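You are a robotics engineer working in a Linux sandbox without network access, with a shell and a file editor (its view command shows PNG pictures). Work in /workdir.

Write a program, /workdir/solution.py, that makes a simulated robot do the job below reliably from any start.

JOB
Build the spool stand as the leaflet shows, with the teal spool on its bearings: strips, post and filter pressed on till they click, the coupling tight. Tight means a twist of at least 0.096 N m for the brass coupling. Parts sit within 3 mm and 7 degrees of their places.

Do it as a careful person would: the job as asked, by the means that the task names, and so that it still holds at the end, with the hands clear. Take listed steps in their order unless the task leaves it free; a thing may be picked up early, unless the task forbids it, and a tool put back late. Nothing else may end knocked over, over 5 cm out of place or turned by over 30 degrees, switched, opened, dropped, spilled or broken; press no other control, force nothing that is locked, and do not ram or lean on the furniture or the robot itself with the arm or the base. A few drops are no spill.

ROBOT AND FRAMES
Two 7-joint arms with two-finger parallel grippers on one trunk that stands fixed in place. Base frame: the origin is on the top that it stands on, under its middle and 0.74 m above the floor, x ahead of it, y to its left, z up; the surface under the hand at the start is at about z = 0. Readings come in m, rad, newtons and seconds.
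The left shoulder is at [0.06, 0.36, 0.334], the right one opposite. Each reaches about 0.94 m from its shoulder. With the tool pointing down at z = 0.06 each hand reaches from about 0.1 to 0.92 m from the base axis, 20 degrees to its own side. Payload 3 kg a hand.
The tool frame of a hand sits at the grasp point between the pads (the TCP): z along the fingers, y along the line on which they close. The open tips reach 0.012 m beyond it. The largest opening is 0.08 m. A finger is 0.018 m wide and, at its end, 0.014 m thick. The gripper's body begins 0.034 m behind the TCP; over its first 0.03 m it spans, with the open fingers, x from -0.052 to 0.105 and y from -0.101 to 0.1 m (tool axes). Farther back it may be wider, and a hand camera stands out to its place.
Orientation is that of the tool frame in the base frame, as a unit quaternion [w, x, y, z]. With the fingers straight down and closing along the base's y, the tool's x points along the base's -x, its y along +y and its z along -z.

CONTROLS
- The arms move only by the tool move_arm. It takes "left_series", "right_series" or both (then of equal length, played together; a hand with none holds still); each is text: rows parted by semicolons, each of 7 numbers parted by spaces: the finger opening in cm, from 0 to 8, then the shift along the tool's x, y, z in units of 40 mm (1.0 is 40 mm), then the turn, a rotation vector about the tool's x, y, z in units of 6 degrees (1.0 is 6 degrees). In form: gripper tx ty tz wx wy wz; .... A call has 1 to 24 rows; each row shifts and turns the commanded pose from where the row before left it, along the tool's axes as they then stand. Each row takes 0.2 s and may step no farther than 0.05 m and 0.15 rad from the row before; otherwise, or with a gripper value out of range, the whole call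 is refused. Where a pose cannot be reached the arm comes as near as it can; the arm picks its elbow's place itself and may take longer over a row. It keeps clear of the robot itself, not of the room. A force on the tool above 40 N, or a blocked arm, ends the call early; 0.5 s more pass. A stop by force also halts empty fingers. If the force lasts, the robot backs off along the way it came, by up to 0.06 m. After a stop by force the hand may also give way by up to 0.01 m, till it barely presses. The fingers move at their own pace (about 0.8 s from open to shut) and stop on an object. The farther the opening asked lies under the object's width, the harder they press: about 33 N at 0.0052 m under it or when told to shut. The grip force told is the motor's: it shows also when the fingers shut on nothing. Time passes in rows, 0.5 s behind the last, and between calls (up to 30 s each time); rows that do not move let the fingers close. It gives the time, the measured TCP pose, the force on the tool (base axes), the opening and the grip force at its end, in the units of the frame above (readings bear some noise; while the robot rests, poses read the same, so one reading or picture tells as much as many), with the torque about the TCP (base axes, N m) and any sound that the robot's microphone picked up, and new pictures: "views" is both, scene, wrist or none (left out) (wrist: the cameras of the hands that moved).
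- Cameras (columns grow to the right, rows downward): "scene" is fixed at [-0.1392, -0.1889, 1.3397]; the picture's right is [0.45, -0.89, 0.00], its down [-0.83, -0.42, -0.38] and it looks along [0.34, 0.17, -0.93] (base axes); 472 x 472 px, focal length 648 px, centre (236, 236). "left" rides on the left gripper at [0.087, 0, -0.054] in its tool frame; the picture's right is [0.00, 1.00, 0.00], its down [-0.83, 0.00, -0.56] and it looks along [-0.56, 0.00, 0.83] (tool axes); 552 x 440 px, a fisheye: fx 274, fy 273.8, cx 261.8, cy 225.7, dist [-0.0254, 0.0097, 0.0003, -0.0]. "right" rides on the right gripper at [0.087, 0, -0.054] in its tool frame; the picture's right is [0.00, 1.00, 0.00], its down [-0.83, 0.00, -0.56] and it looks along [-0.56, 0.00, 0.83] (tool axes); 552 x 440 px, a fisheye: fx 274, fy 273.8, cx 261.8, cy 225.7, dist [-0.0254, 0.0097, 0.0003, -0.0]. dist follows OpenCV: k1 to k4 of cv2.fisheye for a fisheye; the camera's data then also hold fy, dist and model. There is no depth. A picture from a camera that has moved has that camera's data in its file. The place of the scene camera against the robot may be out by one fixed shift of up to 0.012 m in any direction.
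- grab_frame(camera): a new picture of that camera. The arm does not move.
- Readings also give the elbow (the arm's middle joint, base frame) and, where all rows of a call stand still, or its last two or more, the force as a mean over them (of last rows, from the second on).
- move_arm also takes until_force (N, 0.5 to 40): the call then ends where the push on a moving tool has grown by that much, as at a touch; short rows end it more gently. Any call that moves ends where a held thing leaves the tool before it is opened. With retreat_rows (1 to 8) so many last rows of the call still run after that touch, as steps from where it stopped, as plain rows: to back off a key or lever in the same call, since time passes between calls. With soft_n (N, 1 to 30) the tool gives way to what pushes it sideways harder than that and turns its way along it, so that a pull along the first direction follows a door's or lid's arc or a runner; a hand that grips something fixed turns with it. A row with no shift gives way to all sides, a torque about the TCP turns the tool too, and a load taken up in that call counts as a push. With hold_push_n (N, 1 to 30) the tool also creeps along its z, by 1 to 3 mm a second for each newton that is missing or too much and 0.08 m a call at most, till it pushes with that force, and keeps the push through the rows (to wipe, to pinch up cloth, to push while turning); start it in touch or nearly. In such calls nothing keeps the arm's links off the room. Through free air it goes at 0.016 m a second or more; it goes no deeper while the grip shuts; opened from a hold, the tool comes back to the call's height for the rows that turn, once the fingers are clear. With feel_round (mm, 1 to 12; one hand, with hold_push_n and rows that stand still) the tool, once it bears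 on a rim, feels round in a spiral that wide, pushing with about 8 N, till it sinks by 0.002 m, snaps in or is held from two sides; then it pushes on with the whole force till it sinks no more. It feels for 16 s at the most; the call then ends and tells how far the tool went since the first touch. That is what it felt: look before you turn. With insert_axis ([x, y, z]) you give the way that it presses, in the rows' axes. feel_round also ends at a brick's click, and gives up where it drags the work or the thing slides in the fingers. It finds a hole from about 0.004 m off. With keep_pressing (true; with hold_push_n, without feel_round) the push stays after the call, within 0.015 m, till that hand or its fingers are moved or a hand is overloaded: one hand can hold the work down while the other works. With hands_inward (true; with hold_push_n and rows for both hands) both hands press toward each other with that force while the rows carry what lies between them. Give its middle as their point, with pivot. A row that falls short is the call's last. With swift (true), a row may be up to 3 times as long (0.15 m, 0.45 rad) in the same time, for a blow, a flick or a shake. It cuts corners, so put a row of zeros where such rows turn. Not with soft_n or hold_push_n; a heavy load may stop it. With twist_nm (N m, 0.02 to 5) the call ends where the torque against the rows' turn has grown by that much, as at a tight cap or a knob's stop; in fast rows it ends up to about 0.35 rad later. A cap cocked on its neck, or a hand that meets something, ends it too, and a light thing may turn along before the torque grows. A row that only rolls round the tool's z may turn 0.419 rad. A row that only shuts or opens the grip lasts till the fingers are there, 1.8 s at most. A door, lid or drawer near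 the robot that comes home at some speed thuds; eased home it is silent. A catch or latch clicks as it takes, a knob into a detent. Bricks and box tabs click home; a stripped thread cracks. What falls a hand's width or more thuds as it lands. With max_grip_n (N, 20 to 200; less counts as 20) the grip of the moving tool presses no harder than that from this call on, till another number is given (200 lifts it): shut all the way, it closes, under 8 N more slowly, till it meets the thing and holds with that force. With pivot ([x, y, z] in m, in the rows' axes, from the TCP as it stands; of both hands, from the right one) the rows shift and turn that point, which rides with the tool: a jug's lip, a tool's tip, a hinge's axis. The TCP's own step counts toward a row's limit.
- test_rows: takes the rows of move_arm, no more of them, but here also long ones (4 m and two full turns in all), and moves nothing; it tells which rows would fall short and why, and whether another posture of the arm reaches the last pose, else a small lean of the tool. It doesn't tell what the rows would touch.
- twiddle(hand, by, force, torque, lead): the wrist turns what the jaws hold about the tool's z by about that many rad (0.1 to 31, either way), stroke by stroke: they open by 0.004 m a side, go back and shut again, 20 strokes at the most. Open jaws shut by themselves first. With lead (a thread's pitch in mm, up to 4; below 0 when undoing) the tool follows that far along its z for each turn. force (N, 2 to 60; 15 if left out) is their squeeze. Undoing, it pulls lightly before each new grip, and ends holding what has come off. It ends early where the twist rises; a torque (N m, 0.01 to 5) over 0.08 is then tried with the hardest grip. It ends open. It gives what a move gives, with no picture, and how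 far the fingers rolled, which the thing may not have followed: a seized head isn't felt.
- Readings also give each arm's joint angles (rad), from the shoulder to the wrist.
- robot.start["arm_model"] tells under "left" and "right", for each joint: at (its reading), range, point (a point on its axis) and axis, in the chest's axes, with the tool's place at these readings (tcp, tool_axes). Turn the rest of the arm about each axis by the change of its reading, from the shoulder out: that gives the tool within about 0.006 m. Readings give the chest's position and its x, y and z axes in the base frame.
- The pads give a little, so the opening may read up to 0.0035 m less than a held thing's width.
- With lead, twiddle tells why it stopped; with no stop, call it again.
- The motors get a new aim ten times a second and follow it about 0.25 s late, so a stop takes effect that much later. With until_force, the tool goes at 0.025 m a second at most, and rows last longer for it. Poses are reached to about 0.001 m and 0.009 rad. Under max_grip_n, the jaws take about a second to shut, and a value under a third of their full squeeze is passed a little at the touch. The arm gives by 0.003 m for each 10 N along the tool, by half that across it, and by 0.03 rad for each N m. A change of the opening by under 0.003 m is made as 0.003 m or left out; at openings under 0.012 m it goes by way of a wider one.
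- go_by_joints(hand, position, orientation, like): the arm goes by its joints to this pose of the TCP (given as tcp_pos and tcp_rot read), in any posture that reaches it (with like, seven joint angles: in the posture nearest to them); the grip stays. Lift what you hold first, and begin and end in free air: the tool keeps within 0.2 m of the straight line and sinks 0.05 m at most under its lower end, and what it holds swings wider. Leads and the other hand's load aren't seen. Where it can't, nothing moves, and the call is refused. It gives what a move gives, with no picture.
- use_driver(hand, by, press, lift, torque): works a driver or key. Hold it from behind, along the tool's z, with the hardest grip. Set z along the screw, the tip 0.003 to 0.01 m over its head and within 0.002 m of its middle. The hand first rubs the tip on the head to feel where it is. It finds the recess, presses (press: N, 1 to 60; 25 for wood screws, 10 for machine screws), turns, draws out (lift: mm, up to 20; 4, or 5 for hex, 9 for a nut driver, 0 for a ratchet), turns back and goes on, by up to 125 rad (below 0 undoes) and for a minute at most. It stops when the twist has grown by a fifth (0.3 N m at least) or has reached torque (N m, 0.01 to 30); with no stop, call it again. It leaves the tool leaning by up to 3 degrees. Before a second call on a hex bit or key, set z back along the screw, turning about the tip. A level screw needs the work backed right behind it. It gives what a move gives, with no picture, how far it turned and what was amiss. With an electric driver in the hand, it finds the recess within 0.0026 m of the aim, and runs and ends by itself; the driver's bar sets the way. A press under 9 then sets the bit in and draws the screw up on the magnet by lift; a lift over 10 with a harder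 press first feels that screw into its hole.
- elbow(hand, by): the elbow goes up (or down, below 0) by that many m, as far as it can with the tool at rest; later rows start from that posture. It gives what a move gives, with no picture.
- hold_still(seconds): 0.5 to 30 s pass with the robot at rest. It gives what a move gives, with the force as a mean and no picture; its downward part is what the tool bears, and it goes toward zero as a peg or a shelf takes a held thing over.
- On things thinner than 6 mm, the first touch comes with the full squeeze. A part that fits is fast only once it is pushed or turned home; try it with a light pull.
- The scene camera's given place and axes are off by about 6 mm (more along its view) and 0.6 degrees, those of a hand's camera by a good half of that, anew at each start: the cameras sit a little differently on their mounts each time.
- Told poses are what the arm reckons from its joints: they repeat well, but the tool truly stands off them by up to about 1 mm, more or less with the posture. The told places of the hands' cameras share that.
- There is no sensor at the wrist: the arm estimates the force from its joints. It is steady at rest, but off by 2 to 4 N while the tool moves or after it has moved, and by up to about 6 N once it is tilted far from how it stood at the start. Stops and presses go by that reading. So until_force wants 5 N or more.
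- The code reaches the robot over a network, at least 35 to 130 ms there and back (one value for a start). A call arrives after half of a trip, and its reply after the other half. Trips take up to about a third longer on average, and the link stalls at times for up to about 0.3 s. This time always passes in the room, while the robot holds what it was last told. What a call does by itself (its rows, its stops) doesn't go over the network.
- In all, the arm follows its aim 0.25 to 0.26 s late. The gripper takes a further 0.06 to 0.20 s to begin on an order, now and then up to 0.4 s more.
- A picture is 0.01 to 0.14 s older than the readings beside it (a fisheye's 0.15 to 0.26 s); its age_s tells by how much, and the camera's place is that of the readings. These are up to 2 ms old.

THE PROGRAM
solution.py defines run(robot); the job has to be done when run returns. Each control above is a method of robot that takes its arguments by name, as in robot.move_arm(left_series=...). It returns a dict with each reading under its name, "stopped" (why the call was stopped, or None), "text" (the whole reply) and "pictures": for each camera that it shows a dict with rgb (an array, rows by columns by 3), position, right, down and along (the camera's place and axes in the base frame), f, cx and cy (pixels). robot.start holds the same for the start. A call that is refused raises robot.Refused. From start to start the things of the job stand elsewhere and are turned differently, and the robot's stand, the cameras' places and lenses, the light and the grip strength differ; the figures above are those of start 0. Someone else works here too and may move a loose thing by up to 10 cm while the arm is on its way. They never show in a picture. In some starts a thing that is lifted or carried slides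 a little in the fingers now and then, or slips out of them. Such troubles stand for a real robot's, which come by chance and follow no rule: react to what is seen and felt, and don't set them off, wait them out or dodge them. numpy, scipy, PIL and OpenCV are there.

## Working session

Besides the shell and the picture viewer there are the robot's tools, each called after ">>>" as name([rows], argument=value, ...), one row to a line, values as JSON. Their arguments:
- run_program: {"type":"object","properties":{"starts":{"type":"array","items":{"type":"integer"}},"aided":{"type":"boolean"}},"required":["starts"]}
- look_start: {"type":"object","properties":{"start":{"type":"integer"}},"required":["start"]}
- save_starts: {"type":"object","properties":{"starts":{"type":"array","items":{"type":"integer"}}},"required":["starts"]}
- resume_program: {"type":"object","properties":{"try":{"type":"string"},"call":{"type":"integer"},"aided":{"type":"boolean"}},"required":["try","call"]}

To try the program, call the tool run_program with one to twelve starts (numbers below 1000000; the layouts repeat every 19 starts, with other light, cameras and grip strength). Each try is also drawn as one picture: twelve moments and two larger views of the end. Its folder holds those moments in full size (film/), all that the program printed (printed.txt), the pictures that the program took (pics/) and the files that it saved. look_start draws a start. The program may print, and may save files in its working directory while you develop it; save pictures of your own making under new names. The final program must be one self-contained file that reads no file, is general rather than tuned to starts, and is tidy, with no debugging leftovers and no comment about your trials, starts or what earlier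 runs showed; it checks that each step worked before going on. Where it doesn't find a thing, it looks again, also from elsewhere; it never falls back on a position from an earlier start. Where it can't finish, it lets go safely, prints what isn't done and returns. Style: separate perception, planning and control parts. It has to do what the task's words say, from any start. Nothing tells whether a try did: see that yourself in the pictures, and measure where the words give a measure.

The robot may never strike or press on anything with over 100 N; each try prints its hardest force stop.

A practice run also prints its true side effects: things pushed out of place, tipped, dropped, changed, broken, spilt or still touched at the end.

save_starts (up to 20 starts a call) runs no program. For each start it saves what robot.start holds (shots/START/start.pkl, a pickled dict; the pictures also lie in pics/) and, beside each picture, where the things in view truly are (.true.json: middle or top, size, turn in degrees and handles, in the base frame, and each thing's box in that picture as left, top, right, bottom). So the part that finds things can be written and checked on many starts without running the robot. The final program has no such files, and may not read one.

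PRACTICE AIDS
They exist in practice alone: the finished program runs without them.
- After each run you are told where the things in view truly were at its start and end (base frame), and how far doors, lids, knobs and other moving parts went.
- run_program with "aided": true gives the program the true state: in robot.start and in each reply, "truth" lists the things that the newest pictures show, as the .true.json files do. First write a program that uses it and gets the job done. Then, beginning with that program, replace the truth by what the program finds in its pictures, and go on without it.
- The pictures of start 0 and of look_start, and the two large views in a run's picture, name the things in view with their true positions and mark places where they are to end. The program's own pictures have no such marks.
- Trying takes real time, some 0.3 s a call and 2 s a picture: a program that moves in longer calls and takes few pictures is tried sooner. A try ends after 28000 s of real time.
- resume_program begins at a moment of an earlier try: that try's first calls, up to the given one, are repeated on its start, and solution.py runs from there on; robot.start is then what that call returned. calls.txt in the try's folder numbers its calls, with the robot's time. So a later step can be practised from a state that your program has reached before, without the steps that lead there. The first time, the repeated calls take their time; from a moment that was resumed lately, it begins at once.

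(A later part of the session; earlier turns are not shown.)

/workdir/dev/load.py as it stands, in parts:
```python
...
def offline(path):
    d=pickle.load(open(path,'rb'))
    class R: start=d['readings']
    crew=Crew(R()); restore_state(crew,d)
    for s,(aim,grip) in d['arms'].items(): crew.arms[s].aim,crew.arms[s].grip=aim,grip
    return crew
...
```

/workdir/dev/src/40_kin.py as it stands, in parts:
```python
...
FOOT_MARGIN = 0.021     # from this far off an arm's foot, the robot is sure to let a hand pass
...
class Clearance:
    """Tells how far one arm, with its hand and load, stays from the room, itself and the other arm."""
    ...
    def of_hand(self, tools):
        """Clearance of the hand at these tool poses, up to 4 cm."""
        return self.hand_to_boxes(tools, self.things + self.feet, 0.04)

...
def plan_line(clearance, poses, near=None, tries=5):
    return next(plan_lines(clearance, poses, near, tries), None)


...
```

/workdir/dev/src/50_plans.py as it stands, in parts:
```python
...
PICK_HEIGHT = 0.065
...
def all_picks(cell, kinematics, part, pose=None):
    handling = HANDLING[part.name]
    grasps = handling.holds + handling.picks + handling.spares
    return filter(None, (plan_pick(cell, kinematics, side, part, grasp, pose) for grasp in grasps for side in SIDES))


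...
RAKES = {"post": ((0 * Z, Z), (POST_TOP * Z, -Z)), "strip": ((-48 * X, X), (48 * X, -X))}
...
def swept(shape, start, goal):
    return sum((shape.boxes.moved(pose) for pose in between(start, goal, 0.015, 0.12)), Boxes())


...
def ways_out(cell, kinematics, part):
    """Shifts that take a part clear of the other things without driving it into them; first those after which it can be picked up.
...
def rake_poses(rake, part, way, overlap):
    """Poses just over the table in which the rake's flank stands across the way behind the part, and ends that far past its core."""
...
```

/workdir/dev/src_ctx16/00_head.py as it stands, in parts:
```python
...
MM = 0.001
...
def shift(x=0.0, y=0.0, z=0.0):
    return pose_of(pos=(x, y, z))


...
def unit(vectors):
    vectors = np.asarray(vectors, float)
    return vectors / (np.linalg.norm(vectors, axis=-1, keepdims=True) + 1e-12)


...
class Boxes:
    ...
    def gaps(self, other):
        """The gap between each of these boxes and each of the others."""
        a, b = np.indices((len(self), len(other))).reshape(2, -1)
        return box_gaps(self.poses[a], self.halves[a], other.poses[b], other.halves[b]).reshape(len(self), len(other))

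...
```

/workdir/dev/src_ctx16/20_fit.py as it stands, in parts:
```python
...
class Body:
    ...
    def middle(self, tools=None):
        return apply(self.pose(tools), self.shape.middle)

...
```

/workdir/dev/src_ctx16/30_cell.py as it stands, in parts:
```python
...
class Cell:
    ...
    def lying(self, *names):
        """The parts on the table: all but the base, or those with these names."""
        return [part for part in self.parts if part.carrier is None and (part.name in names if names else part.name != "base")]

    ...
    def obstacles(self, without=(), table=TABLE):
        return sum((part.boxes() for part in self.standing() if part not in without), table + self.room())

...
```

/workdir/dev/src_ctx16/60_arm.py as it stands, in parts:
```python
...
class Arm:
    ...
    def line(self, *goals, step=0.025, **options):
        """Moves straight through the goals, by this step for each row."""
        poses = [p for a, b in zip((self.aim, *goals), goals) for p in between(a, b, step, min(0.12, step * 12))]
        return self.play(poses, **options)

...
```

```bash
cd /workdir; sed -n 1,260p dev/src/40_kin.py; cat dev/src/80_task.py
```

```text
# ======================================================================================
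# Planning: the arms' kinematics, clearances and paths
# ======================================================================================

# Modified Denavit-Hartenberg rows (a, d, alpha) from the shoulder out, and the tool's length.
LINKS = [(0, 0, 0), (0, 0, -np.pi / 2), (0, 0.316, np.pi / 2), (0.0825, 0, np.pi / 2),
         (-0.0825, 0.384, -np.pi / 2), (0, 0, np.pi / 2), (0.088, 0, np.pi / 2)]
TOOL_LENGTH = 0.207
JOINT_ZERO = np.array([0, 0, 0, 0, 0, np.pi, np.pi])

# Balls that cover the right arm's links: (link, x, y, z, radius). The left arm is its mirror image.
LINK_BALLS = np.array([
    (0, 0, -0.07, 0, 0.06), (1, 0, 0, 0.07, 0.06), (1, 0, -0.09, 0.02, 0.06), (1, 0, -0.17, 0, 0.06),
    (2, 0, 0, -0.08, 0.06), (2, 0.04, 0.04, -0.02, 0.06), (2, 0.0825, 0.06, 0, 0.055),
    (3, 0, 0, 0.06, 0.055), (3, -0.05, 0.05, 0.03, 0.06), (3, -0.0825, 0.10, 0, 0.06),
    (4, 0, 0, -0.22, 0.06), (4, 0, 0.05, -0.17, 0.05), (4, 0, 0.08, -0.12, 0.04), (4, 0, 0.085, -0.06, 0.042),
    (4, 0, 0.08, 0, 0.055), (4, 0, 0.035, 0, 0.05), (5, 0, 0, 0, 0.05), (5, 0.045, 0, 0, 0.05),
    (5, 0.088, 0.045, 0, 0.052), (5, 0.088, -0.01, 0, 0.05), (6, 0, 0, 0.075, 0.047),
    (6, 0.045, 0.02, 0.08, 0.028), (6, 0.045, -0.02, 0.08, 0.028)])
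WRIST_BALLS = LINK_BALLS[:, 0] >= 5

# The fixed column under a shoulder, and the room above it that the upper arm needs even when it makes way.
ARM_FOOT = Boxes.spans((-155, 10, -97, 97, 0, 25), (-155, 72, -48, 48, 0, 150), (-130, 48, -72, 72, 0, 150), (0, 87, -14, 14, 0, 150),
                       (-58, 58, -58, 58, 140, 280))
UPPER_ARM = Boxes.spans((-70, 70, -120, 120, 260, 400), (-70, 50, -60, 60, 400, 700))

ARM_MARGIN = 0.015      # the least room between an arm and a thing
ELBOW_ROOM = 0.025      # and between the two arms
FOOT_MARGIN = 0.021     # from this far off an arm's foot, the robot is sure to let a hand pass
LEVERS = np.array([0.6, 0.6, 0.5, 0.5, 0.25, 0.25, 0.12])       # about how far the hand goes for a radian of each joint


class Kinematics:
    """Forward and inverse kinematics of one arm."""

    def __init__(self, side, start):
        model = start["arm_model"][side]
        mirror = np.sign(model["axis"][0][2])
        self.signs = np.array([mirror, 1, mirror, -1, mirror, -1, mirror])
        self.ball_places = LINK_BALLS[:, 1:4] * np.where(LINK_BALLS[:, :1] % 2, (1, 1, mirror), (1, mirror, 1))
        self.shoulder = np.add(start["chest position"], model["point"][0])
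        self.foot = ARM_FOOT.moved(shift(*self.shoulder[:2]))
        self.feet = self.foot + self.foot.moved(shift(y=-2 * self.shoulder[1]))
        self.low, self.high = np.array(model["range"]).T
        self.whim, self.taste = 0.0, np.zeros(7)        # a random share of the strain, which makes plans come out differently
        self.shunned = []                               # tool poses at which the task at hand has failed

    @staticmethod
    def link(index, angles):
        a, d, alpha = LINKS[index]
        c, s, ca, sa = np.cos(angles), np.sin(angles), np.cos(alpha), np.sin(alpha)
        out = np.zeros((len(angles), 4, 4))
        out[:, 0, 0], out[:, 0, 1] = c, -s
        out[:, 1, 0], out[:, 1, 1], out[:, 2, 0], out[:, 2, 1] = s * ca, c * ca, s * sa, c * sa
        out[:, 1, 2], out[:, 2, 2], out[:, :, 3] = -sa, ca, (a, -d * sa, d * ca, 1)
        return out

    def frames(self, joints):
        """For each posture, the frames of the seven links and of the tool."""
        angles = np.atleast_2d(joints) * self.signs + JOINT_ZERO
        frame, out = shift(*self.shoulder), []
        for index in range(7):
            frame = frame @ self.link(index, angles[:, index])
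            out.append(frame)
        return np.stack(out + [frame @ shift(z=TOOL_LENGTH)], 1)

    def tool(self, joints):
        return self.frames(joints)[0, 7]

    def keeps_in(self, space, joints):
        """For each posture, whether the TCP lies between the two corners of the space."""
        places = self.frames(joints)[:, 7, :3, 3]
        return ((places > space[0]) & (places < space[1])).all(1)

    def balls(self, frames):
        links = frames[:, LINK_BALLS[:, 0].astype(int)]
        return np.einsum("nbij,bj->nbi", links[..., :3, :3], self.ball_places) + links[..., :3, 3]

    def slack(self, joints):
        """How far the nearest joint is from its limit."""
        return np.minimum(joints - self.low, self.high - joints).min(-1)

    def strain(self, joints):
        """How awkward postures are: joints near their limits, the elbow low or stretched, the wrist twisted."""
        room = np.minimum(joints - self.low, self.high - joints)
        room[..., 3] += 0.15
        return ((np.maximum(0.45 - room, 0) ** 2).sum(-1) * 12 + 0.6 * joints[..., 2] ** 2 + 0.12 * joints[..., 4] ** 2
                + 0.08 * joints[..., 0] ** 2 + 6 * np.maximum(1.0 - joints[..., 3], 0) ** 2 + self.whim * np.sin(joints @ self.taste) ** 2)

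    def aversion(self, tool):
        return sum(4 * np.exp(-np.sum(np.divide(apart(tool, other), (0.1, 0.4)) ** 2)) for other in self.shunned)

    def postures(self, pose, slack=0.06):
        """Postures that reach the pose, over the last joint's range, the easiest first."""
        last = np.arange(self.low[6], self.high[6], 0.04) * self.signs[6] + np.pi
        wrist = pose @ shift(z=-TOOL_LENGTH) @ np.linalg.inv(self.link(6, last))
        back = np.einsum("ni,nij->nj", self.shoulder - wrist[:, :3, 3], wrist[:, :3, :3])
        upper, fore = complex(-LINKS[3][0], -LINKS[2][1]), complex(LINKS[4][0], LINKS[4][1])
        cosine = (abs(upper) ** 2 + abs(fore) ** 2 - (back ** 2).sum(1)) / (2 * abs(upper) * abs(fore))
        elbow = np.angle(upper) - np.angle(fore) + np.arccos(np.clip(cosine, -1, 1))
        span = upper * np.exp(-1j * elbow) - fore
        sine = back[:, 2] / (span.real + 1e-12)
        keep = (np.abs(cosine) < 1) & (np.abs(sine) < 1)
        last, wrist, back, elbow, span, sine = (v[keep] for v in (last, wrist, back, elbow, span, sine))
        found = []
        for roll in (np.arcsin(sine), np.pi - np.arcsin(sine)):
            bend = np.arctan2(span.imag, span.real * np.cos(roll)) - np.arctan2(back[:, 1], back[:, 0])
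            outer = self.link(3, elbow) @ self.link(4, roll) @ self.link(5, bend)
            r = wrist[:, :3, :3] @ outer[:, :3, :3].transpose(0, 2, 1)
            for s in (1, -1):
                found.append(np.stack([np.arctan2(s * r[:, 1, 2], s * r[:, 0, 2]),
                                       s * np.arccos(np.clip(r[:, 2, 2], -1, 1)),
                                       np.arctan2(s * r[:, 2, 1], -s * r[:, 2, 0]), elbow, roll, bend, last], 1))
        middle = (self.low + self.high) / 2
        joints = ((np.concatenate(found) - JOINT_ZERO) * self.signs - middle + np.pi) % (2 * np.pi) - np.pi + middle
        joints = joints[self.slack(joints) > slack]
        return joints[np.argsort(self.strain(joints))]

    def follow(self, joints, poses, agility=0.065):
        """The postures with which the arm follows the poses by the least joint motion; None at a limit or near a singularity."""
        out = []
        for pose in poses:
            for _ in range(6):
                frames = self.frames(joints)[0]
                error = np.r_[pose[:3, 3] - frames[7, :3, 3], rotvec(pose[:3, :3] @ frames[7, :3, :3].T)]
                axes = frames[:7, :3, 2] * self.signs[:, None]
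                jacobian = np.vstack([np.cross(axes, frames[7, :3, 3] - frames[:7, :3, 3]).T, axes.T])
                if np.abs(error).max() < 3e-4:
                    break
                joints = joints + jacobian.T @ np.linalg.solve(jacobian @ jacobian.T + 1e-4 * np.eye(6), error)
            else:
                return None
            if self.slack(joints) < 0.02 or np.linalg.svd(jacobian, compute_uv=False)[-1] < agility:
                return None
            out.append(joints)
        return np.array(out)


class Clearance:
    """Tells how far one arm, with its hand and load, stays from the room, itself and the other arm."""

    def __init__(self, kinematics, opening, things, load=Boxes(), air=AIR, off_feet=ARM_MARGIN):
        """things: the boxes to avoid; load: boxes in the tool frame; air: the space in which paths keep the TCP."""
        self.kinematics, self.things = kinematics, things + (ARM_FOOT + UPPER_ARM).moved(shift(*kinematics.shoulder[:2] * (1, -1)))
        self.hand = PALM.grown(3 * MM) + finger_boxes(opening) + load
        self.feet, self.air = kinematics.feet.grown(off_feet), air
        self.far_hand, self.far_balls, self.hands_meet = Boxes(), np.zeros((0, 4)), False

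    def beside(self, other, joints, hands_meet=False):
        """The same, while the other arm stands in those postures."""
        both, frames = copy.copy(self), other.kinematics.frames(joints)
        both.far_hand = sum((other.hand.moved(tool) for tool in frames[:, 7]), Boxes())
        both.far_balls = np.vstack([np.c_[balls, LINK_BALLS[:, 4]] for balls in other.kinematics.balls(frames)])
        both.hands_meet = hands_meet
        return both

    def among(self, things):
        """The same among other things."""
        twin = copy.copy(self)
        twin.things = things
        return twin

    def hand_to_boxes(self, tools, things, far=0.08):
        boxes = tools[:, None] @ self.hand.poses
        n, h, t = np.nonzero(things.distances(boxes[..., :3, 3]) - np.linalg.norm(self.hand.halves, axis=1)[:, None] < far)
        gaps = np.full(len(tools), far)
        if len(n):
            np.minimum.at(gaps, n, box_gaps(boxes[n, h], self.hand.halves[h], things.poses[t], things.halves[t]))
        return gaps

    def hand_to_balls(self, tools, centres, radii):
        local = (centres - tools[:, None, :3, 3]) @ tools[:, :3, :3]
        return (self.hand.distances(local).min(-1) - radii).min(-1)

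    def of_hand(self, tools):
        """Clearance of the hand at these tool poses, up to 4 cm."""
        return self.hand_to_boxes(tools, self.things + self.feet, 0.04)

    def of_arm(self, joints):
        """Clearance of the links in these postures; that of the arm from itself counts fourfold, as it is known well."""
        frames = self.kinematics.frames(joints)
        balls, radii = self.kinematics.balls(frames), LINK_BALLS[:, 4] + ARM_MARGIN
        pairs = np.linalg.norm(balls[:, WRIST_BALLS, None] - balls[:, None, :4], axis=-1)
        return np.min([((self.things.near(balls, 0.15) + TABLE).distances(balls[:, 2:]).min(-1) - radii[2:]).min(-1),
                       (self.kinematics.foot.distances(balls[:, 12:]).min(-1) - radii[12:]).min(-1),
                       4 * (self.hand_to_balls(frames[:, 7], balls[:, :12], LINK_BALLS[:12, 4]) - 5 * MM),
                       4 * (pairs - LINK_BALLS[WRIST_BALLS, 4, None] - LINK_BALLS[:4, 4]).min((1, 2))], 0)

    def from_other_arm(self, joints):
        """In these postures, the room that is left to the other arm and its hand beyond the least."""
        frames = self.kinematics.frames(joints)
        if not len(self.far_balls):
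            return np.full(len(frames), np.inf)
        balls, tools, (centres, radii) = self.kinematics.balls(frames), frames[:, 7], (self.far_balls[:, :3], self.far_balls[:, 3])
        gaps = [(np.linalg.norm(balls[:, :, None] - centres, axis=-1) - LINK_BALLS[:, 4:] - radii).min((1, 2)) - ELBOW_ROOM,
                (self.far_hand.distances(balls).min(-1) - LINK_BALLS[:, 4]).min(-1) - ARM_MARGIN,
                self.hand_to_balls(tools, centres[None], radii) - ARM_MARGIN]
        return np.min(gaps if self.hands_meet else gaps + [self.hand_to_boxes(tools, self.far_hand) - 0.01], 0)

    def of(self, joints):
        """For each posture, the clearance from the room and that from the other arm."""
        alone = np.minimum(self.of_arm(joints), self.of_hand(self.kinematics.frames(joints)[:, 7]))
        return np.c_[alone, self.from_other_arm(joints)]


def waiting_postures(kinematics, rng):
    """Easy postures with the hand in the air on the arm's own side."""
    postures = []
    for farthest in [(0.62, 0.2, 0.6), (0.5, 0, 0.3)] * 600:
        place = rng.uniform((0.2, -0.3, 0.17), farthest) * (1, np.sign(kinematics.shoulder[1]), 1)
        tool = shift(*place + (0, kinematics.shoulder[1], 0)) @ turn(z=rng.uniform(-2, 2)) @ DOWN @ turn(y=rng.uniform(0, 0.5))
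        postures += list(kinematics.postures(tool, 0.3)[:1])
    return np.array(postures)


class Line:
    """The postures with which an arm runs straight through some tool poses, and how awkward they are."""

    def __init__(self, clearance, postures, cost):
        self.clearance, self.postures, self.cost = clearance, postures, cost
        self.first, self.last = postures[0], postures[-1]

    def last_balls(self):
        return self.clearance.kinematics.balls(self.clearance.kinematics.frames(self.last))[0]


def plan_lines(clearance, poses, near=None, tries=5, variety=0.15):
    """Lines through the poses whose postures differ by that much, the easiest first."""
    def links_gaps(postures):
        return np.minimum(clearance.of_arm(postures), clearance.from_other_arm(postures))

    kinematics = clearance.kinematics
    ends = kinematics.postures(poses[-1])
    if not len(ends) or clearance.of_hand(np.array(poses)).min() < 0 or not len(kinematics.postures(poses[0])):
        return
    way = [poses[0]] + [p for a, b in zip(poses, poses[1:]) for p in between(a, b, 0.015, 0.12)]
    if clearance.of_hand(np.array(way)).min() < 0:
        return
    ends = ends[::1 + len(ends) // 60]
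    gaps = links_gaps(ends)
    costs = kinematics.strain(ends) + 40 * np.maximum(0.02 - gaps, 0) + kinematics.aversion(poses[0])
    if near is not None:
        costs = costs + 0.25 * np.linalg.norm(ends - near, axis=1)
    tried = []
    for index in np.argsort(costs):
        if len(tried) < tries and gaps[index] > 0 and all(np.abs(ends[index] - q).max() > variety for q in tried):
            tried.append(ends[index])
            back = kinematics.follow(ends[index], way[::-1])
            if back is not None and links_gaps(back).min() > 0 and kinematics.slack(back).min() > 0.05:
                cramped = 100 * max(0.02 - clearance.of(back[-1]).min(), 0)
                yield Line(clearance, back[::-1], costs[index] + 0.3 * kinematics.strain(back[-1]) + cramped)


def plan_line(clearance, poses, near=None, tries=5):
    return next(plan_lines(clearance, poses, near, tries), None)


def plan_together(lines, helping):
    """Of lines for one arm and lines for the other, the easiest two that leave each other room: (cost, line, line) or None."""
    def samples(line):
# ======================================================================================
# Control: the job as a whole
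# ======================================================================================

PATIENCE = 10           # how many troubles one step may have


def do_step(crew, step):
    cell = crew.cell
    seat = seat_of(cell, step)
    if cell.carried() and (cell.carried().name != seat.name or step in cell.fitted):
        put_back(crew, cell.carried())
    if step in cell.fitted:
        part = cell.fitted[step]
        fitting = min(all_fittings(cell, crew.kinematics, seat), key=lambda way: way.cost - 5 * (way.hold is part.grasp), default=None)
        if not fitting:
            raise Trouble(f"there is no way to the {seat.name}")
        crew.arms[fitting.side].set_grip(fitting.hold.opening)
    else:
        part, fitting = fetch(crew, seat)
    job = Job(crew, part, seat, fitting)
    job.bring()
    FITTERS[seat.name](job)
    cell.done.add(step)


def back_off(crew):
    """Forgets what has slipped out of a hand, opens the hands that carry nothing, and gets both out of close quarters."""
    for arm in crew.arms.values():
        part = crew.cell.held_by(arm.side)
        if part and arm.opening < part.grasp.width / 2:
            crew.cell.lose(part, arm.pose[:3, 3])
        if arm.grip == 0 and not crew.cell.held_by(arm.side):
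            arm.set_grip(arm.opening + 8 * MM)
    for arm in crew.arms.values():
        arm.leave()


def recover(crew):
    """Gets clear and looks how things stand. A part with which a step keeps failing is put back, to be taken afresh."""
    back_off(crew)
    review(crew)
    if crew.troubles % 3 == 0:
        empty_hands(crew)


def withdraw(crew):
    """Takes both hands well up and away from the work."""
    def route_for(sides):
        route = crew.route()
        for side in sides:
            route = route and route.retired(side, lambda posture: crew.kinematics[side].tool(posture)[2, 3] > 0.35)
        return route

    crew.go(first_of(map(route_for, itertools.permutations(SIDES))))


def persist(crew, task, recovery=recover):
    """Does a task; after a trouble, recovers and starts it anew."""
    for troubles in range(PATIENCE):
        crew.note_troubles(troubles)
        try:
            if troubles:
                recovery(crew)
            return task(crew)
        except Trouble as trouble:
            print(f"Trouble: {trouble}.")
    raise Trouble("there have been too many troubles")


def do_next_step(crew):
    cell = crew.cell
    if cell.workplace is None or np.dot(apart(cell.workplace, cell.base.pose()), (1, 0.1)) > 0.025:
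        place_base(crew)
    if crew.troubles < 2:
        free_small_parts(crew)
    do_step(crew, cell.next_step())


def run(robot):
    crew = Crew(robot)
    try:
        persist(crew, take_stock, start_over)
        while crew.cell.next_step():
            persist(crew, do_next_step)
    except Trouble as trouble:
        print(f"Giving up: {trouble}. Not done:", ", ".join(step[0] for step in STEPS if step not in crew.cell.done))
    for task in (back_off, empty_hands, withdraw):
        with contextlib.suppress(Trouble):
            persist(crew, task, back_off)
```

```bash
cd /workdir; cat /tmp/tn.py; cat dev/src/60_arm.py
```

```text
exec(open('dev/load.py').read())
for ck in sys.argv[1:]:
    crew=offline(f'runs/{ck}.pkl'); cell=crew.cell; k=crew.kinematics
    part=cell.lying('coupling')[0]
    print(ck,part.middle(),part.pose()[:3,2],'picks',len(list(all_picks(cell,k,part))))
    t=time.time(); ways=ways_out(cell,k,part); print(f"{time.time()-t:.1f}s",[(w[:2]*1000).round().tolist() for w in ways[:8]],[len(list(all_picks(cell,k,part,shift(*w)@part.pose()))) for w in ways[:8]])
    for f,m in ((rough_grips,0.021),(presses,0.015)):
        t=time.time(); p=plan_pull(cell,k,part,ways,f(part),m)
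        print('  ',f.__name__, p and (p[0],round(p[1].cost,1),round(p[2].cost,2),round(p[2].opening,3),p[2].pose[:3,3],p[2].pose[:3,2].round(2),p[2].pose[:3,0].round(2),p[3]),f'{time.time()-t:.1f}s')
    t=time.time(); p=plan_raking(cell,k,part,ways)
    if p:
        post,pick,line,pose,way=p; T=pose@pick.grasp.pose
        print('   rake',post.name,pick.side,pick.grasp.tilt,pick.grasp.pose[:3,3],round(pick.cost,1),round(line.cost,1),'foot at',pose[:3,3],'axis',pose[:3,2],'way',way,'tool',T[:3,3],T[:3,2],f'{time.time()-t:.1f}s')
    else: print('   no rake',f'{time.time()-t:.1f}s')
# ======================================================================================
# Control: moving one arm
# ======================================================================================

class Link:
    """The line to the robot; keeps its latest readings and counts the clicks that it has heard."""

    def __init__(self, robot):
        self.robot = robot
        self.readings = dict(robot.start)
        self.clicks = 0

    def call(self, name, **arguments):
        try:
            reply = getattr(self.robot, name)(**arguments)
        except self.robot.Refused as refusal:
            raise Trouble(f"{name} was refused: {refusal}") from None
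        self.readings.update(reply)
        self.clicks += bool(re.search(r"heard:.*(snap|click)", reply.get("text", "")))
        return reply


class Arm:
    """One arm: its readings, its grip and its straight and joint moves."""

    def __init__(self, link, side):
        self.link, self.side = link, side
        self.kinematics = Kinematics(side, link.readings)
        self.aim = self.pose            # the commanded pose, as far as it can be told
        self.grip = self.opening        # the opening last commanded
        self.way_out = []               # the poses by which the hand gets out of close quarters

    def reading(self, name):
        return np.array(self.link.readings[f"{self.side}_{name}"])

    @property
    def pose(self):
        return pose_of(Rotation.from_quat(np.roll(self.reading("tcp_rot"), -1)).as_matrix(), self.reading("tcp_pos"))

    @property
    def joints(self):
        return self.reading("joint angles")

    @property
    def opening(self):
        return float(self.reading("gripper_width"))

    def check_grip(self):
        if self.grip == 0 and self.opening < 3 * MM:
            raise Trouble(f"the {self.side} hand is shut and empty")

    def play(self, poses, grips=None, **options):
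        """Sends the poses as rows; gives the last reply."""
        rows, before = [], self.aim
        for pose, grip in zip(poses, grips or [self.grip] * len(poses)):
            step = inverse(before) @ pose
            numbers = [np.clip(grip * 100, 0, 8), *step[:3, 3] / 0.04, *rotvec(step) / (6 * DEG)]
            rows.append(" ".join(f"{n:.5f}" for n in numbers))
            before, self.grip = pose, grip
        for first in range(0, len(rows), 24):
            reply = self.link.call("move_arm", **{f"{self.side}_series": "; ".join(rows[first:first + 24])}, **options)
            if reply["stopped"]:
                break
        distance, angle = apart(self.pose, before)
        gave_way = reply["stopped"] or distance > 12 * MM or angle > 4 * DEG
        self.aim = blend(before, self.pose, 1 if gave_way else 0.4)
        self.check_grip()
        return reply

    def line(self, *goals, step=0.025, **options):
        """Moves straight through the goals, by this step for each row."""
        poses = [p for a, b in zip((self.aim, *goals), goals) for p in between(a, b, step, min(0.12, step * 12))]
        return self.play(poses, **options)

    def reach(self, *goals, **options):
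        """A straight move that has to arrive."""
        reply = self.line(*goals, **options)
        distance, angle = apart(self.pose, goals[-1])
        if reply["stopped"] or distance > 5 * MM or angle > 3 * DEG:
            raise Trouble(f"the {self.side} arm ended {distance / MM:.0f} mm short: {reply['stopped']}")

    def creep(self, goal, run):
        """Comes to the goal along the run (a shift in the base frame) in short moves, each of which sharpens the aim."""
        for share in np.linspace(1, 0, 5):
            self.reach(shift(*-share * np.asarray(run)) @ goal, step=0.006)

    def advance(self, vector, step=0.002, **options):
        """Shifts the hand by a vector in the base frame."""
        return self.line(shift(*vector) @ self.aim, step=step, **options)

    def set_grip(self, opening, force=200):
        """Opens or shuts the fingers and waits for them."""
        return self.play([self.aim] * 2, [opening] * 2, max_grip_n=force)

    def leave(self):
        """Gets out of close quarters, slowly at first."""
        way, self.way_out = self.way_out, []
        if way:
            self.line(between(self.aim, way[0], 0.02, 1)[0], step=0.005)
            self.line(*way)

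    def twiddle(self, angle, torque, pitch):
        """Turns what is between the fingers along its thread and opens them; tells whether it met the torque."""
        reply = self.link.call("twiddle", hand=self.side, by=angle, force=20, torque=torque, lead=pitch / MM)
        self.aim, self.grip = self.pose, self.opening
        return bool(reply["stopped"])

    def swing(self, path):
        """Goes by the joints through these postures, in short legs; a leg that is refused is done in rows."""
        before = self.joints
        for posture in path:
            legs = int(np.ceil(np.abs((posture - before) / [0.7, 0.6, 0.9, 0.7, 1.2, 1.0, 1.8]).max()))
            for start, joints in itertools.pairwise(np.linspace(before, posture, legs + 1)):
                goal = self.kinematics.tool(joints)
                quaternion = np.roll(Rotation.from_matrix(goal[:3, :3]).as_quat(), 1)
                try:
                    reply = self.link.call("go_by_joints", hand=self.side, position=goal[:3, 3].tolist(),
                                           orientation=quaternion.tolist(), like=joints.tolist())
                except Trouble:
                    self.reach(*self.kinematics.frames(np.linspace(start, joints, 7)[1:])[:, 7])
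                    continue
                self.aim = self.pose if reply["stopped"] else goal
                self.check_grip()
                if reply["stopped"]:
                    raise Trouble(f"the {self.side} arm was stopped on its way: {reply['stopped']}")
            before = posture
```

```bash
cd /workdir; export OMP_NUM_THREADS=1 OPENBLAS_NUM_THREADS=1; ls runs/081_start28/*.pkl | head -30; python3 /tmp/tn.py 080_start28/ck_0103 081_start28/ck_0259 080_start74/ck_0105; grep ">>\|TROUBLE\|LOSE\|enter" runs/081_start28/log.txt | grep -v "look_at\|back_off" | head -80
```

```text
runs/081_start28/ck_0047.pkl
runs/081_start28/ck_0105.pkl
runs/081_start28/ck_0221.pkl
runs/081_start28/ck_0259.pkl
runs/081_start28/ck_0314.pkl
runs/081_start28/ck_0365.pkl
runs/081_start28/ck_0442.pkl
runs/081_start28/ck_0478.pkl
runs/081_start28/ck_0562.pkl
runs/081_start28/ck_0618.pkl
runs/081_start28/ck_0693.pkl
runs/081_start28/ck_0725.pkl
runs/081_start28/ck_0778.pkl
runs/081_start28/ck_0847.pkl
runs/081_start28/ck_0851.pkl
runs/081_start28/ck_0853.pkl
runs/081_start28/ck_0878.pkl
runs/081_start28/ck_0920.pkl
runs/081_start28/ck_0989.pkl
runs/081_start28/ck_1051.pkl
runs/081_start28/ck_1104.pkl
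runs/081_start28/ck_1160.pkl
runs/081_start28/ck_1222.pkl
runs/081_start28/rev_0120_left.pkl
runs/081_start28/rev_0132_left.pkl
runs/081_start28/rev_0175_left.pkl
runs/081_start28/rev_0185_left.pkl
runs/081_start28/rev_0200_left.pkl
runs/081_start28/rev_0243_right.pkl
runs/081_start28/rev_0259_right.pkl
080_start28/ck_0103 [0.173 0.366 0.009] [ 0.614  0.79  -0.   ] picks 0
5.9s [[46.0, -111.0], [-0.0, -120.0], [85.0, -85.0], [31.0, -74.0], [74.0, 31.0], [50.0, 0.0], [80.0, 0.0], [46.0, -19.0]] [14, 14, 14, 5, 14, 3, 8, 5]
   rough_grips None 0.3s
   presses ('left', np.float64(0.0), 2.75, 0.005, array([0.177, 0.362, 0.029]), array([-0.87,  0.  , -0.5 ]), array([-0.5 ,  0.  ,  0.87]), array([0.074, 0.031, 0.   ])) 1.5s
   rake post left 40 [0.    0.008 0.012] 0.8 0.7 foot at [0.228 0.393 0.013] axis [-1.  0.  0.] way [-0.   -0.08  0.  ] tool [0.215 0.393 0.021] [-0.643 -0.    -0.766] 3.5s
081_start28/ck_0259 [0.173 0.29  0.009] [ 0.907  0.422 -0.   ] picks 0
1.5s [[85.0, -85.0], [57.0, -57.0], [-0.0, -120.0], [46.0, -111.0], [31.0, -74.0], [46.0, -19.0], [74.0, -31.0], [80.0, 0.0]] [84, 40, 62, 84, 32, 35, 32, 42]
   rough_grips None 0.4s
   presses ('left', np.float64(0.0), 2.0, 0.005, array([0.173, 0.285, 0.032]), array([-0.75,  0.43, -0.5 ]), array([-0.43,  0.25,  0.87]), array([ 0.057, -0.057,  0.   ])) 2.1s
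   rake post right -20 [0.    0.007 0.06 ] 2.5 1.3 foot at [0.158 0.315 0.013] axis [1.    0.    0.001] way [-0.   -0.08  0.  ] tool [0.218 0.315 0.02 ] [-0.341 -0.    -0.94 ] 4.4s
080_start74/ck_0105 [0.175 0.301 0.009] [-0.721 -0.693 -0.   ] picks 0
2.6s [[-0.0, -120.0], [-0.0, -80.0], [46.0, -19.0], [46.0, -111.0], [19.0, -46.0], [50.0, 0.0], [-0.0, -50.0], [74.0, -31.0]] [33, 11, 18, 0, 9, 7, 7, 2]
   rough_grips None 0.4s
   presses ('left', np.float64(0.8), 1.67, 0.005, array([0.183, 0.306, 0.033]), array([-0.74, -0.2 , -0.64]), array([-0.62, -0.17,  0.77]), array([-0.  , -0.12,  0.  ])) 2.1s
   no rake 4.5s
[0] >> take_stock
[15] enter base mid [0.179 0.113 0.007] up [0. 0. 1.] 
[15] enter spool mid [ 0.345 -0.196  0.084] up [-0.  1. -0.] 
[15] enter frame mid [0.47  0.415 0.012] up [0. 0. 1.] 
[15] enter frame mid [0.387 0.028 0.012] up [ 0. -0.  1.] 
[15] enter strip mid [0.36  0.182 0.005] up [0. 0. 1.] 
[15] enter strip mid [0.436 0.244 0.005] up [ 0. -0.  1.] 
[47] enter post mid [0.279 0.318 0.01 ] up [0. 1. 0.] 
[47] enter bearing mid [ 0.337 -0.118  0.015] up [-0.  0.  1.] 
[47] enter bearing mid [ 0.253 -0.116  0.015] up [-0.  0.  1.] 
[47] enter bearing mid [ 0.211 -0.115  0.015] up [-0. -0.  1.] 
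[47] enter bearing mid [ 0.295 -0.117  0.015] up [-0. -0.  1.] 
[47] enter filter mid [0.294 0.252 0.011] up [ 0.  1. -0.] 
[47] enter coupling mid [0.173 0.366 0.009] up [-0.  1. -0.] 
[47] >> place_base
[47] >> pick_up strip right tilt-15 c0.1
[64] >> lay strip 
[75] >> slide base right tilt-12 c0.1 
[93] >> nudge coupling
[93] >> rake_out post left tilt40 c0.8   
[93] >> pick_up post left tilt40 c0.8
[105] TROUBLE the post is not where it should be @ sight:2338<come_down:2449<pick_up:2460
[107] >> review
[120] LOSE post [0.279 0.317 0.01 ]
[120] enter post mid [0.296 0.366 0.01 ] up [-0.  1. -0.] 
[132] >> nudge coupling
[132] >> rake_out post left tilt40 c0.8   
[132] >> pick_up post left tilt40 c0.8
[156] >> put_back post
[156] >> lay post 
[165] LOSE coupling [0.173 0.286 0.009]
[165] >> review
[175] enter coupling mid [0.173 0.292 0.009] up [-0.  1. -0.] 
[200] >> nudge coupling
[200] >> rake_out strip left tilt35 c1.5   
[200] >> pick_up strip left tilt35 c1.5
[221] TROUBLE the left arm ended 9 mm short: None @ reach:2201<rake_out:2535
[223] >> review
[259] >> do_step ('frame', 1)
[259] >> put_back strip
[259] >> lay strip 
[270] >> pick_up frame left tilt-20 c2.0
[287] >> hand_over frame tilt0 [ 0. 13.  4.]
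[314] >> bring ('frame', 1) right tilt0 c0.2
[341] >> nudge coupling
[341] >> rake_out strip left tilt-15 c0.1   
[341] >> pick_up strip left tilt-15 c0.1
[365] TROUBLE the left arm ended 8 mm short: None @ reach:2201<rake_out:2535
[367] >> review
[406] >> put_back strip
[406] >> lay strip 
[418] >> nudge coupling
[418] >> rake_out strip right tilt-15 c0.2   
[418] >> pick_up strip right tilt-15 c0.2
[442] TROUBLE the right arm ended 4 mm short: stopped in row 8 (right hand): the force on the tool changed by as much as was asked; the commanded pose now lies on the row's line, as far along as the tool got @ reach:2201<rake_out:2536
[444] >> review
[478] >> do_step ('frame', -1)
[478] >> put_back strip
[478] >> lay strip 
[491] >> pick_up frame left tilt20 c0.1
[509] >> lay frame 
[520] >> pick_up frame left tilt-20 c0.8
[536] >> hand_over frame tilt0 [ 0. 13.  4.]
[562] >> bring ('frame', -1) right tilt0 c0.1
[589] >> nudge coupling
[589] >> rake_out strip left tilt-15 c0.1   
[589] >> pick_up strip left tilt-15 c0.1
[618] TROUBLE the left arm ended 8 mm short: None @ reach:2201<rake_out:2535
[620] >> review
[661] >> put_back strip
[661] >> lay strip 
[671] >> nudge coupling
[671] >> rake_out strip left tilt-15 c1.0   
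[671] >> pick_up strip left tilt-15 c1.0
[693] TROUBLE the left arm ended 7 mm short: None @ reach:2201<rake_out:2535
[695] >> review
[725] >> do_step ('bearing', 1, 1)
[725] >> put_back strip
[725] >> lay strip 
[735] >> pick_up bearing left tilt-24 c0.5
```

```bash
cd /workdir; export OMP_NUM_THREADS=1 OPENBLAS_NUM_THREADS=1; cat > /tmp/tn5.py <<'E'
exec(open('dev/load.py').read())
for ck in sys.argv[1:]:
    crew=offline(f'runs/{ck}.pkl'); cell=crew.cell; kinematics=k=crew.kinematics
    part=cell.lying('coupling')[0]
    print(ck,part.middle(),part.pose()[:3,2],[(p.name,p.middle().round(3).tolist()) for p in cell.parts])
    ways=ways_out(cell,k,part)
    rakes = cell.lying(*RAKES)
    picks = {rake: [pick for pick in all_picks(cell, kinematics, rake) if pick.grasp is pick.grasp.settled] for rake in rakes}
    for way in ways[:14]:
        out=[]
        for overlap,rake in itertools.product((0.016,0.01,0.007),rakes):
            things = cell.obstacles([part, rake], kinematics["left"].feet)
            for pose in rake_poses(rake, part, way, overlap):
                g=swept(rake.shape, pose, shift(*way) @ pose).gaps(things).min()
                n=m=0
                if g>3*MM:
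                    for pick in picks[rake]:
                        tool = pose @ pick.symmetry @ pick.grasp.pose
                        first = shift(*0.03 * unit(tool[:2, 3] - part.middle()[:2]), PICK_HEIGHT) @ tool
                        clearance = Clearance(kinematics[pick.side], pick.grasp.width, cell.obstacles([rake]), off_feet=FOOT_MARGIN)
                        ps=[first, shift(z=0.03) @ tool, tool, shift(*way) @ tool]
                        m+=clearance.of_hand(np.array(ps)).min()>0
                        n+=bool(plan_line(clearance, ps, pick.line.first, 2))
                    out.append(f"{rake.name}{overlap*1000:.0f}:{m}/{n}")
        print((way[:2]*1000).round(), len(list(all_picks(cell,k,part,shift(*way)@part.pose()))), out)
E
python3 /tmp/tn5.py 080_start28/ck_0103 081_start28/ck_0259 081_start28/ck_0105
```

```text
080_start28/ck_0103 [0.173 0.366 0.009] [ 0.614  0.79  -0.   ] [('base', [0.301, 0.119, 0.007]), ('spool', [0.345, -0.197, 0.084]), ('frame', [0.471, 0.411, 0.012]), ('frame', [0.388, 0.027, 0.012]), ('strip', [0.381, 0.33, 0.005]), ('strip', [0.437, 0.242, 0.005]), ('post', [0.279, 0.317, 0.01]), ('bearing', [0.253, -0.116, 0.015]), ('bearing', [0.337, -0.118, 0.015]), ('bearing', [0.212, -0.115, 0.015]), ('bearing', [0.296, -0.117, 0.015]), ('filter', [0.294, 0.252, 0.011]), ('coupling', [0.173, 0.366, 0.009])]
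[  46. -111.] 14 ['post10:0/0', 'post7:0/0']
[  -0. -120.] 14 ['post16:0/0', 'post10:0/0', 'post10:4/0', 'post7:0/0', 'post7:6/0']
[ 85. -85.] 14 []
[ 31. -74.] 5 ['post10:0/0', 'post7:0/0']
[74. 31.] 14 []
[50.  0.] 3 []
[80.  0.] 8 []
[ 46. -19.] 5 []
[120.   0.] 33 []
[46. 19.] 6 []
[111.  46.] 27 []
[ 57. -57.] 5 []
[ 35. -35.] 10 []
[ -0. -80.] 2 ['post16:0/0', 'post10:0/0', 'post10:8/1', 'post7:0/0', 'post7:8/1']Traceback (most recent call last):
  File "/tmp/tn5.py", line 5, in <module>
    print(ck,part.middle(),part.pose()[:3,2],[(p.name,p.middle().round(3).tolist()) for p in cell.parts])
                                                      ~~~~~~~~^^
  File "/workdir/dev/src/20_fit.py", line 52, in middle
    return apply(self.pose(tools), self.shape.middle)
                 ~~~~~~~~~^^^^^^^
  File "/workdir/dev/src/20_fit.py", line 49, in pose
    return chained(self.chain(tools))[-1]
                   ~~~~~~~~~~^^^^^^^
  File "/workdir/dev/src/20_fit.py", line 42, in chain
    return ([tools[self.carrier]] if self.carrier else []) + [self.place]
             ~~~~~^^^^^^^^^^^^^^
TypeError: 'NoneType' object is not subscriptable
```

```bash
cd /workdir; export OMP_NUM_THREADS=1 OPENBLAS_NUM_THREADS=1; cat dev/src/65_crew.py; sed -n 1,110p dev/src/30_cell.py
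```

```text
# ======================================================================================
# Control: both arms in the cell
# ======================================================================================

# Spreads of a part between the pads: just gripped, measured, and after it has slid.
GRIPPED = (2, 0.4, 2, 1.5, 4, 1.5)
HELD = (0.5, 0.2, 0.5, 1, 1.5, 1)
SLIPPED = (6, 1, 6, 2, 15, 6)


class Crew:
    """Both arms and their cameras, with what is known of the cell."""

    def __init__(self, robot):
        self.link = Link(robot)
        self.arms = {side: Arm(self.link, side) for side in SIDES}
        self.kinematics = {side: arm.kinematics for side, arm in self.arms.items()}
        self.homes = {side: arm.joints for side, arm in self.arms.items()}
        self.rng = np.random.default_rng(0)
        self.waiting_postures = {side: waiting_postures(self.kinematics[side], self.rng) for side in SIDES}
        self.troubles = 0       # how often the task at hand has failed
        self.forget()

    def forget(self):
        self.lenses = {side: Guess(LENS, (5, 0.6)) for side in SIDES}
        self.cell = Cell({side: arm.pose for side, arm in self.arms.items()})

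    def note_troubles(self, troubles):
        """The more often a task has failed, the more readily it is tried in other ways."""
        self.troubles = troubles
        for side, kinematics in self.kinematics.items():
            kinematics.whim, kinematics.taste = 0.7 * troubles, self.rng.normal(size=7)
            kinematics.shunned = kinematics.shunned + [self.arms[side].pose] if troubles > 1 else []

    def tools(self, trusted=None):
        """Where the hands are told to be; a fit leaves the trusted one there and takes all else from it."""
        return {side: Guess(arm.pose, (0, 0) if side == trusted else (1.2, 0.15) if trusted else (0.4, 0.08))
                for side, arm in self.arms.items()}

    def look(self, *sides, trusted=None):
        """New views from these hands, taken once the arms have come to rest."""
        self.link.call("hold_still", seconds=0.5)
        tools, openings = self.tools(trusted), {side: arm.opening for side, arm in self.arms.items()}
        return [View(self.link.call("grab_frame", camera=side)["pictures"][side], side, self.lenses[side], tools, openings)
                for side in sides]

    def clearance(self, side, opening=None):
        """The clearance of an arm as if the other were not there. A hand with a load keeps low over the open table."""
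        cell, opening, part = self.cell, opening or self.arms[side].opening, self.cell.held_by(side)
        if not part:
            return Clearance(self.kinematics[side], opening, cell.obstacles())
        air = cell.open_air + np.array([[-0.02], [0.02]]) * self.troubles
        return Clearance(self.kinematics[side], opening, cell.obstacles(), part.shape.boxes.moved(part.place.pose), air)

    def route(self):
        """An empty route that starts where the arms are."""
        joints = {side: arm.joints for side, arm in self.arms.items()}
        return Route({side: self.clearance(side) for side in SIDES}, joints, self.waiting_postures, self.rng)

    def go(self, route):
        if not route:
            raise Trouble("the arms find no free way")
        for side, postures, straight in route.moves:
            if straight:
                self.arms[side].reach(self.kinematics[side].tool(postures[-1]), step=0.03)
            else:
                self.arms[side].swing(postures)

    def travel(self, side, line):
        """Brings an arm to the start of a line."""
        self.go(self.route().to(side, line.first, then=line.postures))

    def go_and_look(self, side, target, distances, slants, penalty):
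        """Takes a camera to where it has the target in sight; tells whether there is such a place."""
        postures = plan_looks(self.clearance(side), viewpoints(target, distances, slants), penalty, self.arms[side].joints)
        route = first_of(self.route().to(side, posture) for posture in itertools.islice(postures, 0, 15, 3))
        if route:
            self.go(route)
        return bool(route)

    def sight(self, sides, parts, trusted):
        """Takes pictures and corrects the places of the parts by them; those that lie or are held have to be there."""
        views = self.look(*sides, trusted=trusted)
        loose = {part: SLIPPED if part.carrier else np.maximum(NUDGED, part.spread) for part in parts if not isinstance(part.carrier, Part)}
        edges = track(views, parts, self.cell.parts, loose)
        for part in loose:
            part.doubt(*HELD if part.carrier else part.spread)
            if agreement(edges, part) < (0.3 * in_sight(edges, part) if part.carrier else 0.4):
                raise Trouble(f"the {part.name} is not where it should be")
        return views


# ======================================================================================
# What is known of the room and the things in it
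# ======================================================================================

TABLE = Boxes.spans((-400, 1200, -1500, 1500, -100, 0))
CAMERA_POLE = Boxes.spans((-60, 48, -48, 48, 0, 70), (-150, 55, -45, 45, 70, 130), (-250, 20, -120, 45, 130, 1300))
AIR = np.array([(0.03, -1, 0), (1, 1, 0.58)])           # two corners of the space in which the hands move

# What stays behind when a part is taken, in the part's axes: the spool's chock, and a piece of the bearings' holder.
STANDS = {"spool": Boxes.spans((-54, 54, -84, -61, -38, 38)),
          "bearing": Boxes.spans((-22, 22, -22, 22, -14.5, -10.5), (-6.5, 6.5, -6.5, 6.5, -14.5, 2))}

# How far seated parts may be off their places, and the point about which a frame leans in its slot.
PLAY = {"frame": (0.2, 0.25, 0.2, 0.25, 1.5, 0.3), "bearing": (0.1, 0.1, 1.5, 1, 1, 0), "post": (0.2, 0.3),
        "coupling": (0.2, 0.2, 0.6, 0.3, 0.3, 8)}
FRAME_FOOT = np.array([0, -30, PLATE / 2]) * MM


class Part(Body):
    """A body of the kit; while a hand holds it, with its grasp, and with the pick and the pose that it was taken from."""

    def __init__(self, kind, pose, leans=False):
        self.kind, self.name, self.grasp, self.origin = kind, kind.name, None, None
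        self.spread = LEANING if leans else LYING       # of its place while it lies about
        super().__init__(kind.shape, pose, self.spread)

    def hand_to(self, carrier, pose, *spread):
        self.carrier, self.place = carrier, Guess(pose, spread)

    def boxes(self):
        return self.shape.boxes.moved(self.pose())


class Cell:
    """The fixed obstacles and the parts."""

    def __init__(self, hands):
        """Till the survey has told more, only the air between and above the hands counts as free."""
        self.left_edge = max(hands["left"][1, 3] + 0.125, 0.49)
        self.far_edge = max(hand[0, 3] for hand in hands.values()) + 0.07
        self.fixtures = Boxes.spans((100, 1200, -1500, 1500, 0, 190))
        self.stands = {}        # the chock and the holder, by the parts that were found on them
        self.open_air = AIR     # the space low over the open table, in which parts are carried
        self.parts = []
        self.fitted = {}        # the part of each step that is on its seat
        self.done = set()       # the steps whose part is also fast, as far as it has to be
        self.hints = []         # places near which lost parts may be
        self.workplace = None   # the pose of the base that was last found good for the work

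    @property
    def base(self):
        return self.of_kind("base")[0]

    def with_parts(self, parts):
        """A cell like this one with only those parts in it."""
        twin = copy.copy(self)
        twin.parts, twin.fitted = parts, {step: part for step, part in self.fitted.items() if part in parts}
        return twin

    def movables(self):
        """The parts that may be moved out of the way."""
        return [part for part in self.lying() if part not in self.stands]

    def enter(self, kind, pose, leans=False):
        part = Part(kind, pose, leans)
        self.parts.append(part)
        if kind.name == "spool" or kind.name == "bearing" and abs(pose[2, 3] - kind.rests[0][2, 3]) < 1.6 * MM and not leans:
            self.stands[part] = STANDS[kind.name].moved(pose)
        return part

    def seat(self, part, seat, spin=UPRIGHT):
        pivot = FRAME_FOOT * (part.name == "frame")
        part.carrier, part.place = seat.carrier, Guess(seat.pose @ spin, PLAY.get(part.name, (0, 0)), pivot)
        self.fitted[seat.step] = part

    def lose(self, part, near):
        """Forgets a part that is not where it was thought to be, and all that sat on it."""
        for other in [other for other in self.parts if other.carrier is part]:
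            self.lose(other, near)
        self.parts.remove(part)
        if not part.origin:
            self.stands.pop(part, None)
        self.fitted = {step: other for step, other in self.fitted.items() if other is not part}
        self.done &= set(self.fitted)
        self.hints.append(np.array([near[0], near[1], 0]))

    def next_step(self):
        return next((step for step in STEPS if step not in self.done), None)

    def missing(self):
        return [kind for kind in KINDS.values() if len(self.of_kind(kind.name)) < kind.count]

    def of_kind(self, name):
        return [part for part in self.parts if part.name == name]

    def held_by(self, side):
        return next((part for part in self.parts if part.carrier == side), None)

    def carried(self):
        return self.held_by("left") or self.held_by("right")

    def lying(self, *names):
        """The parts on the table: all but the base, or those with these names."""
        return [part for part in self.parts if part.carrier is None and (part.name in names if names else part.name != "base")]

    def standing(self):
        return [part for part in self.parts if part.carrier not in SIDES]

    def landmarks(self):
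        """The parts that are fast on the base and tell its place well."""
```

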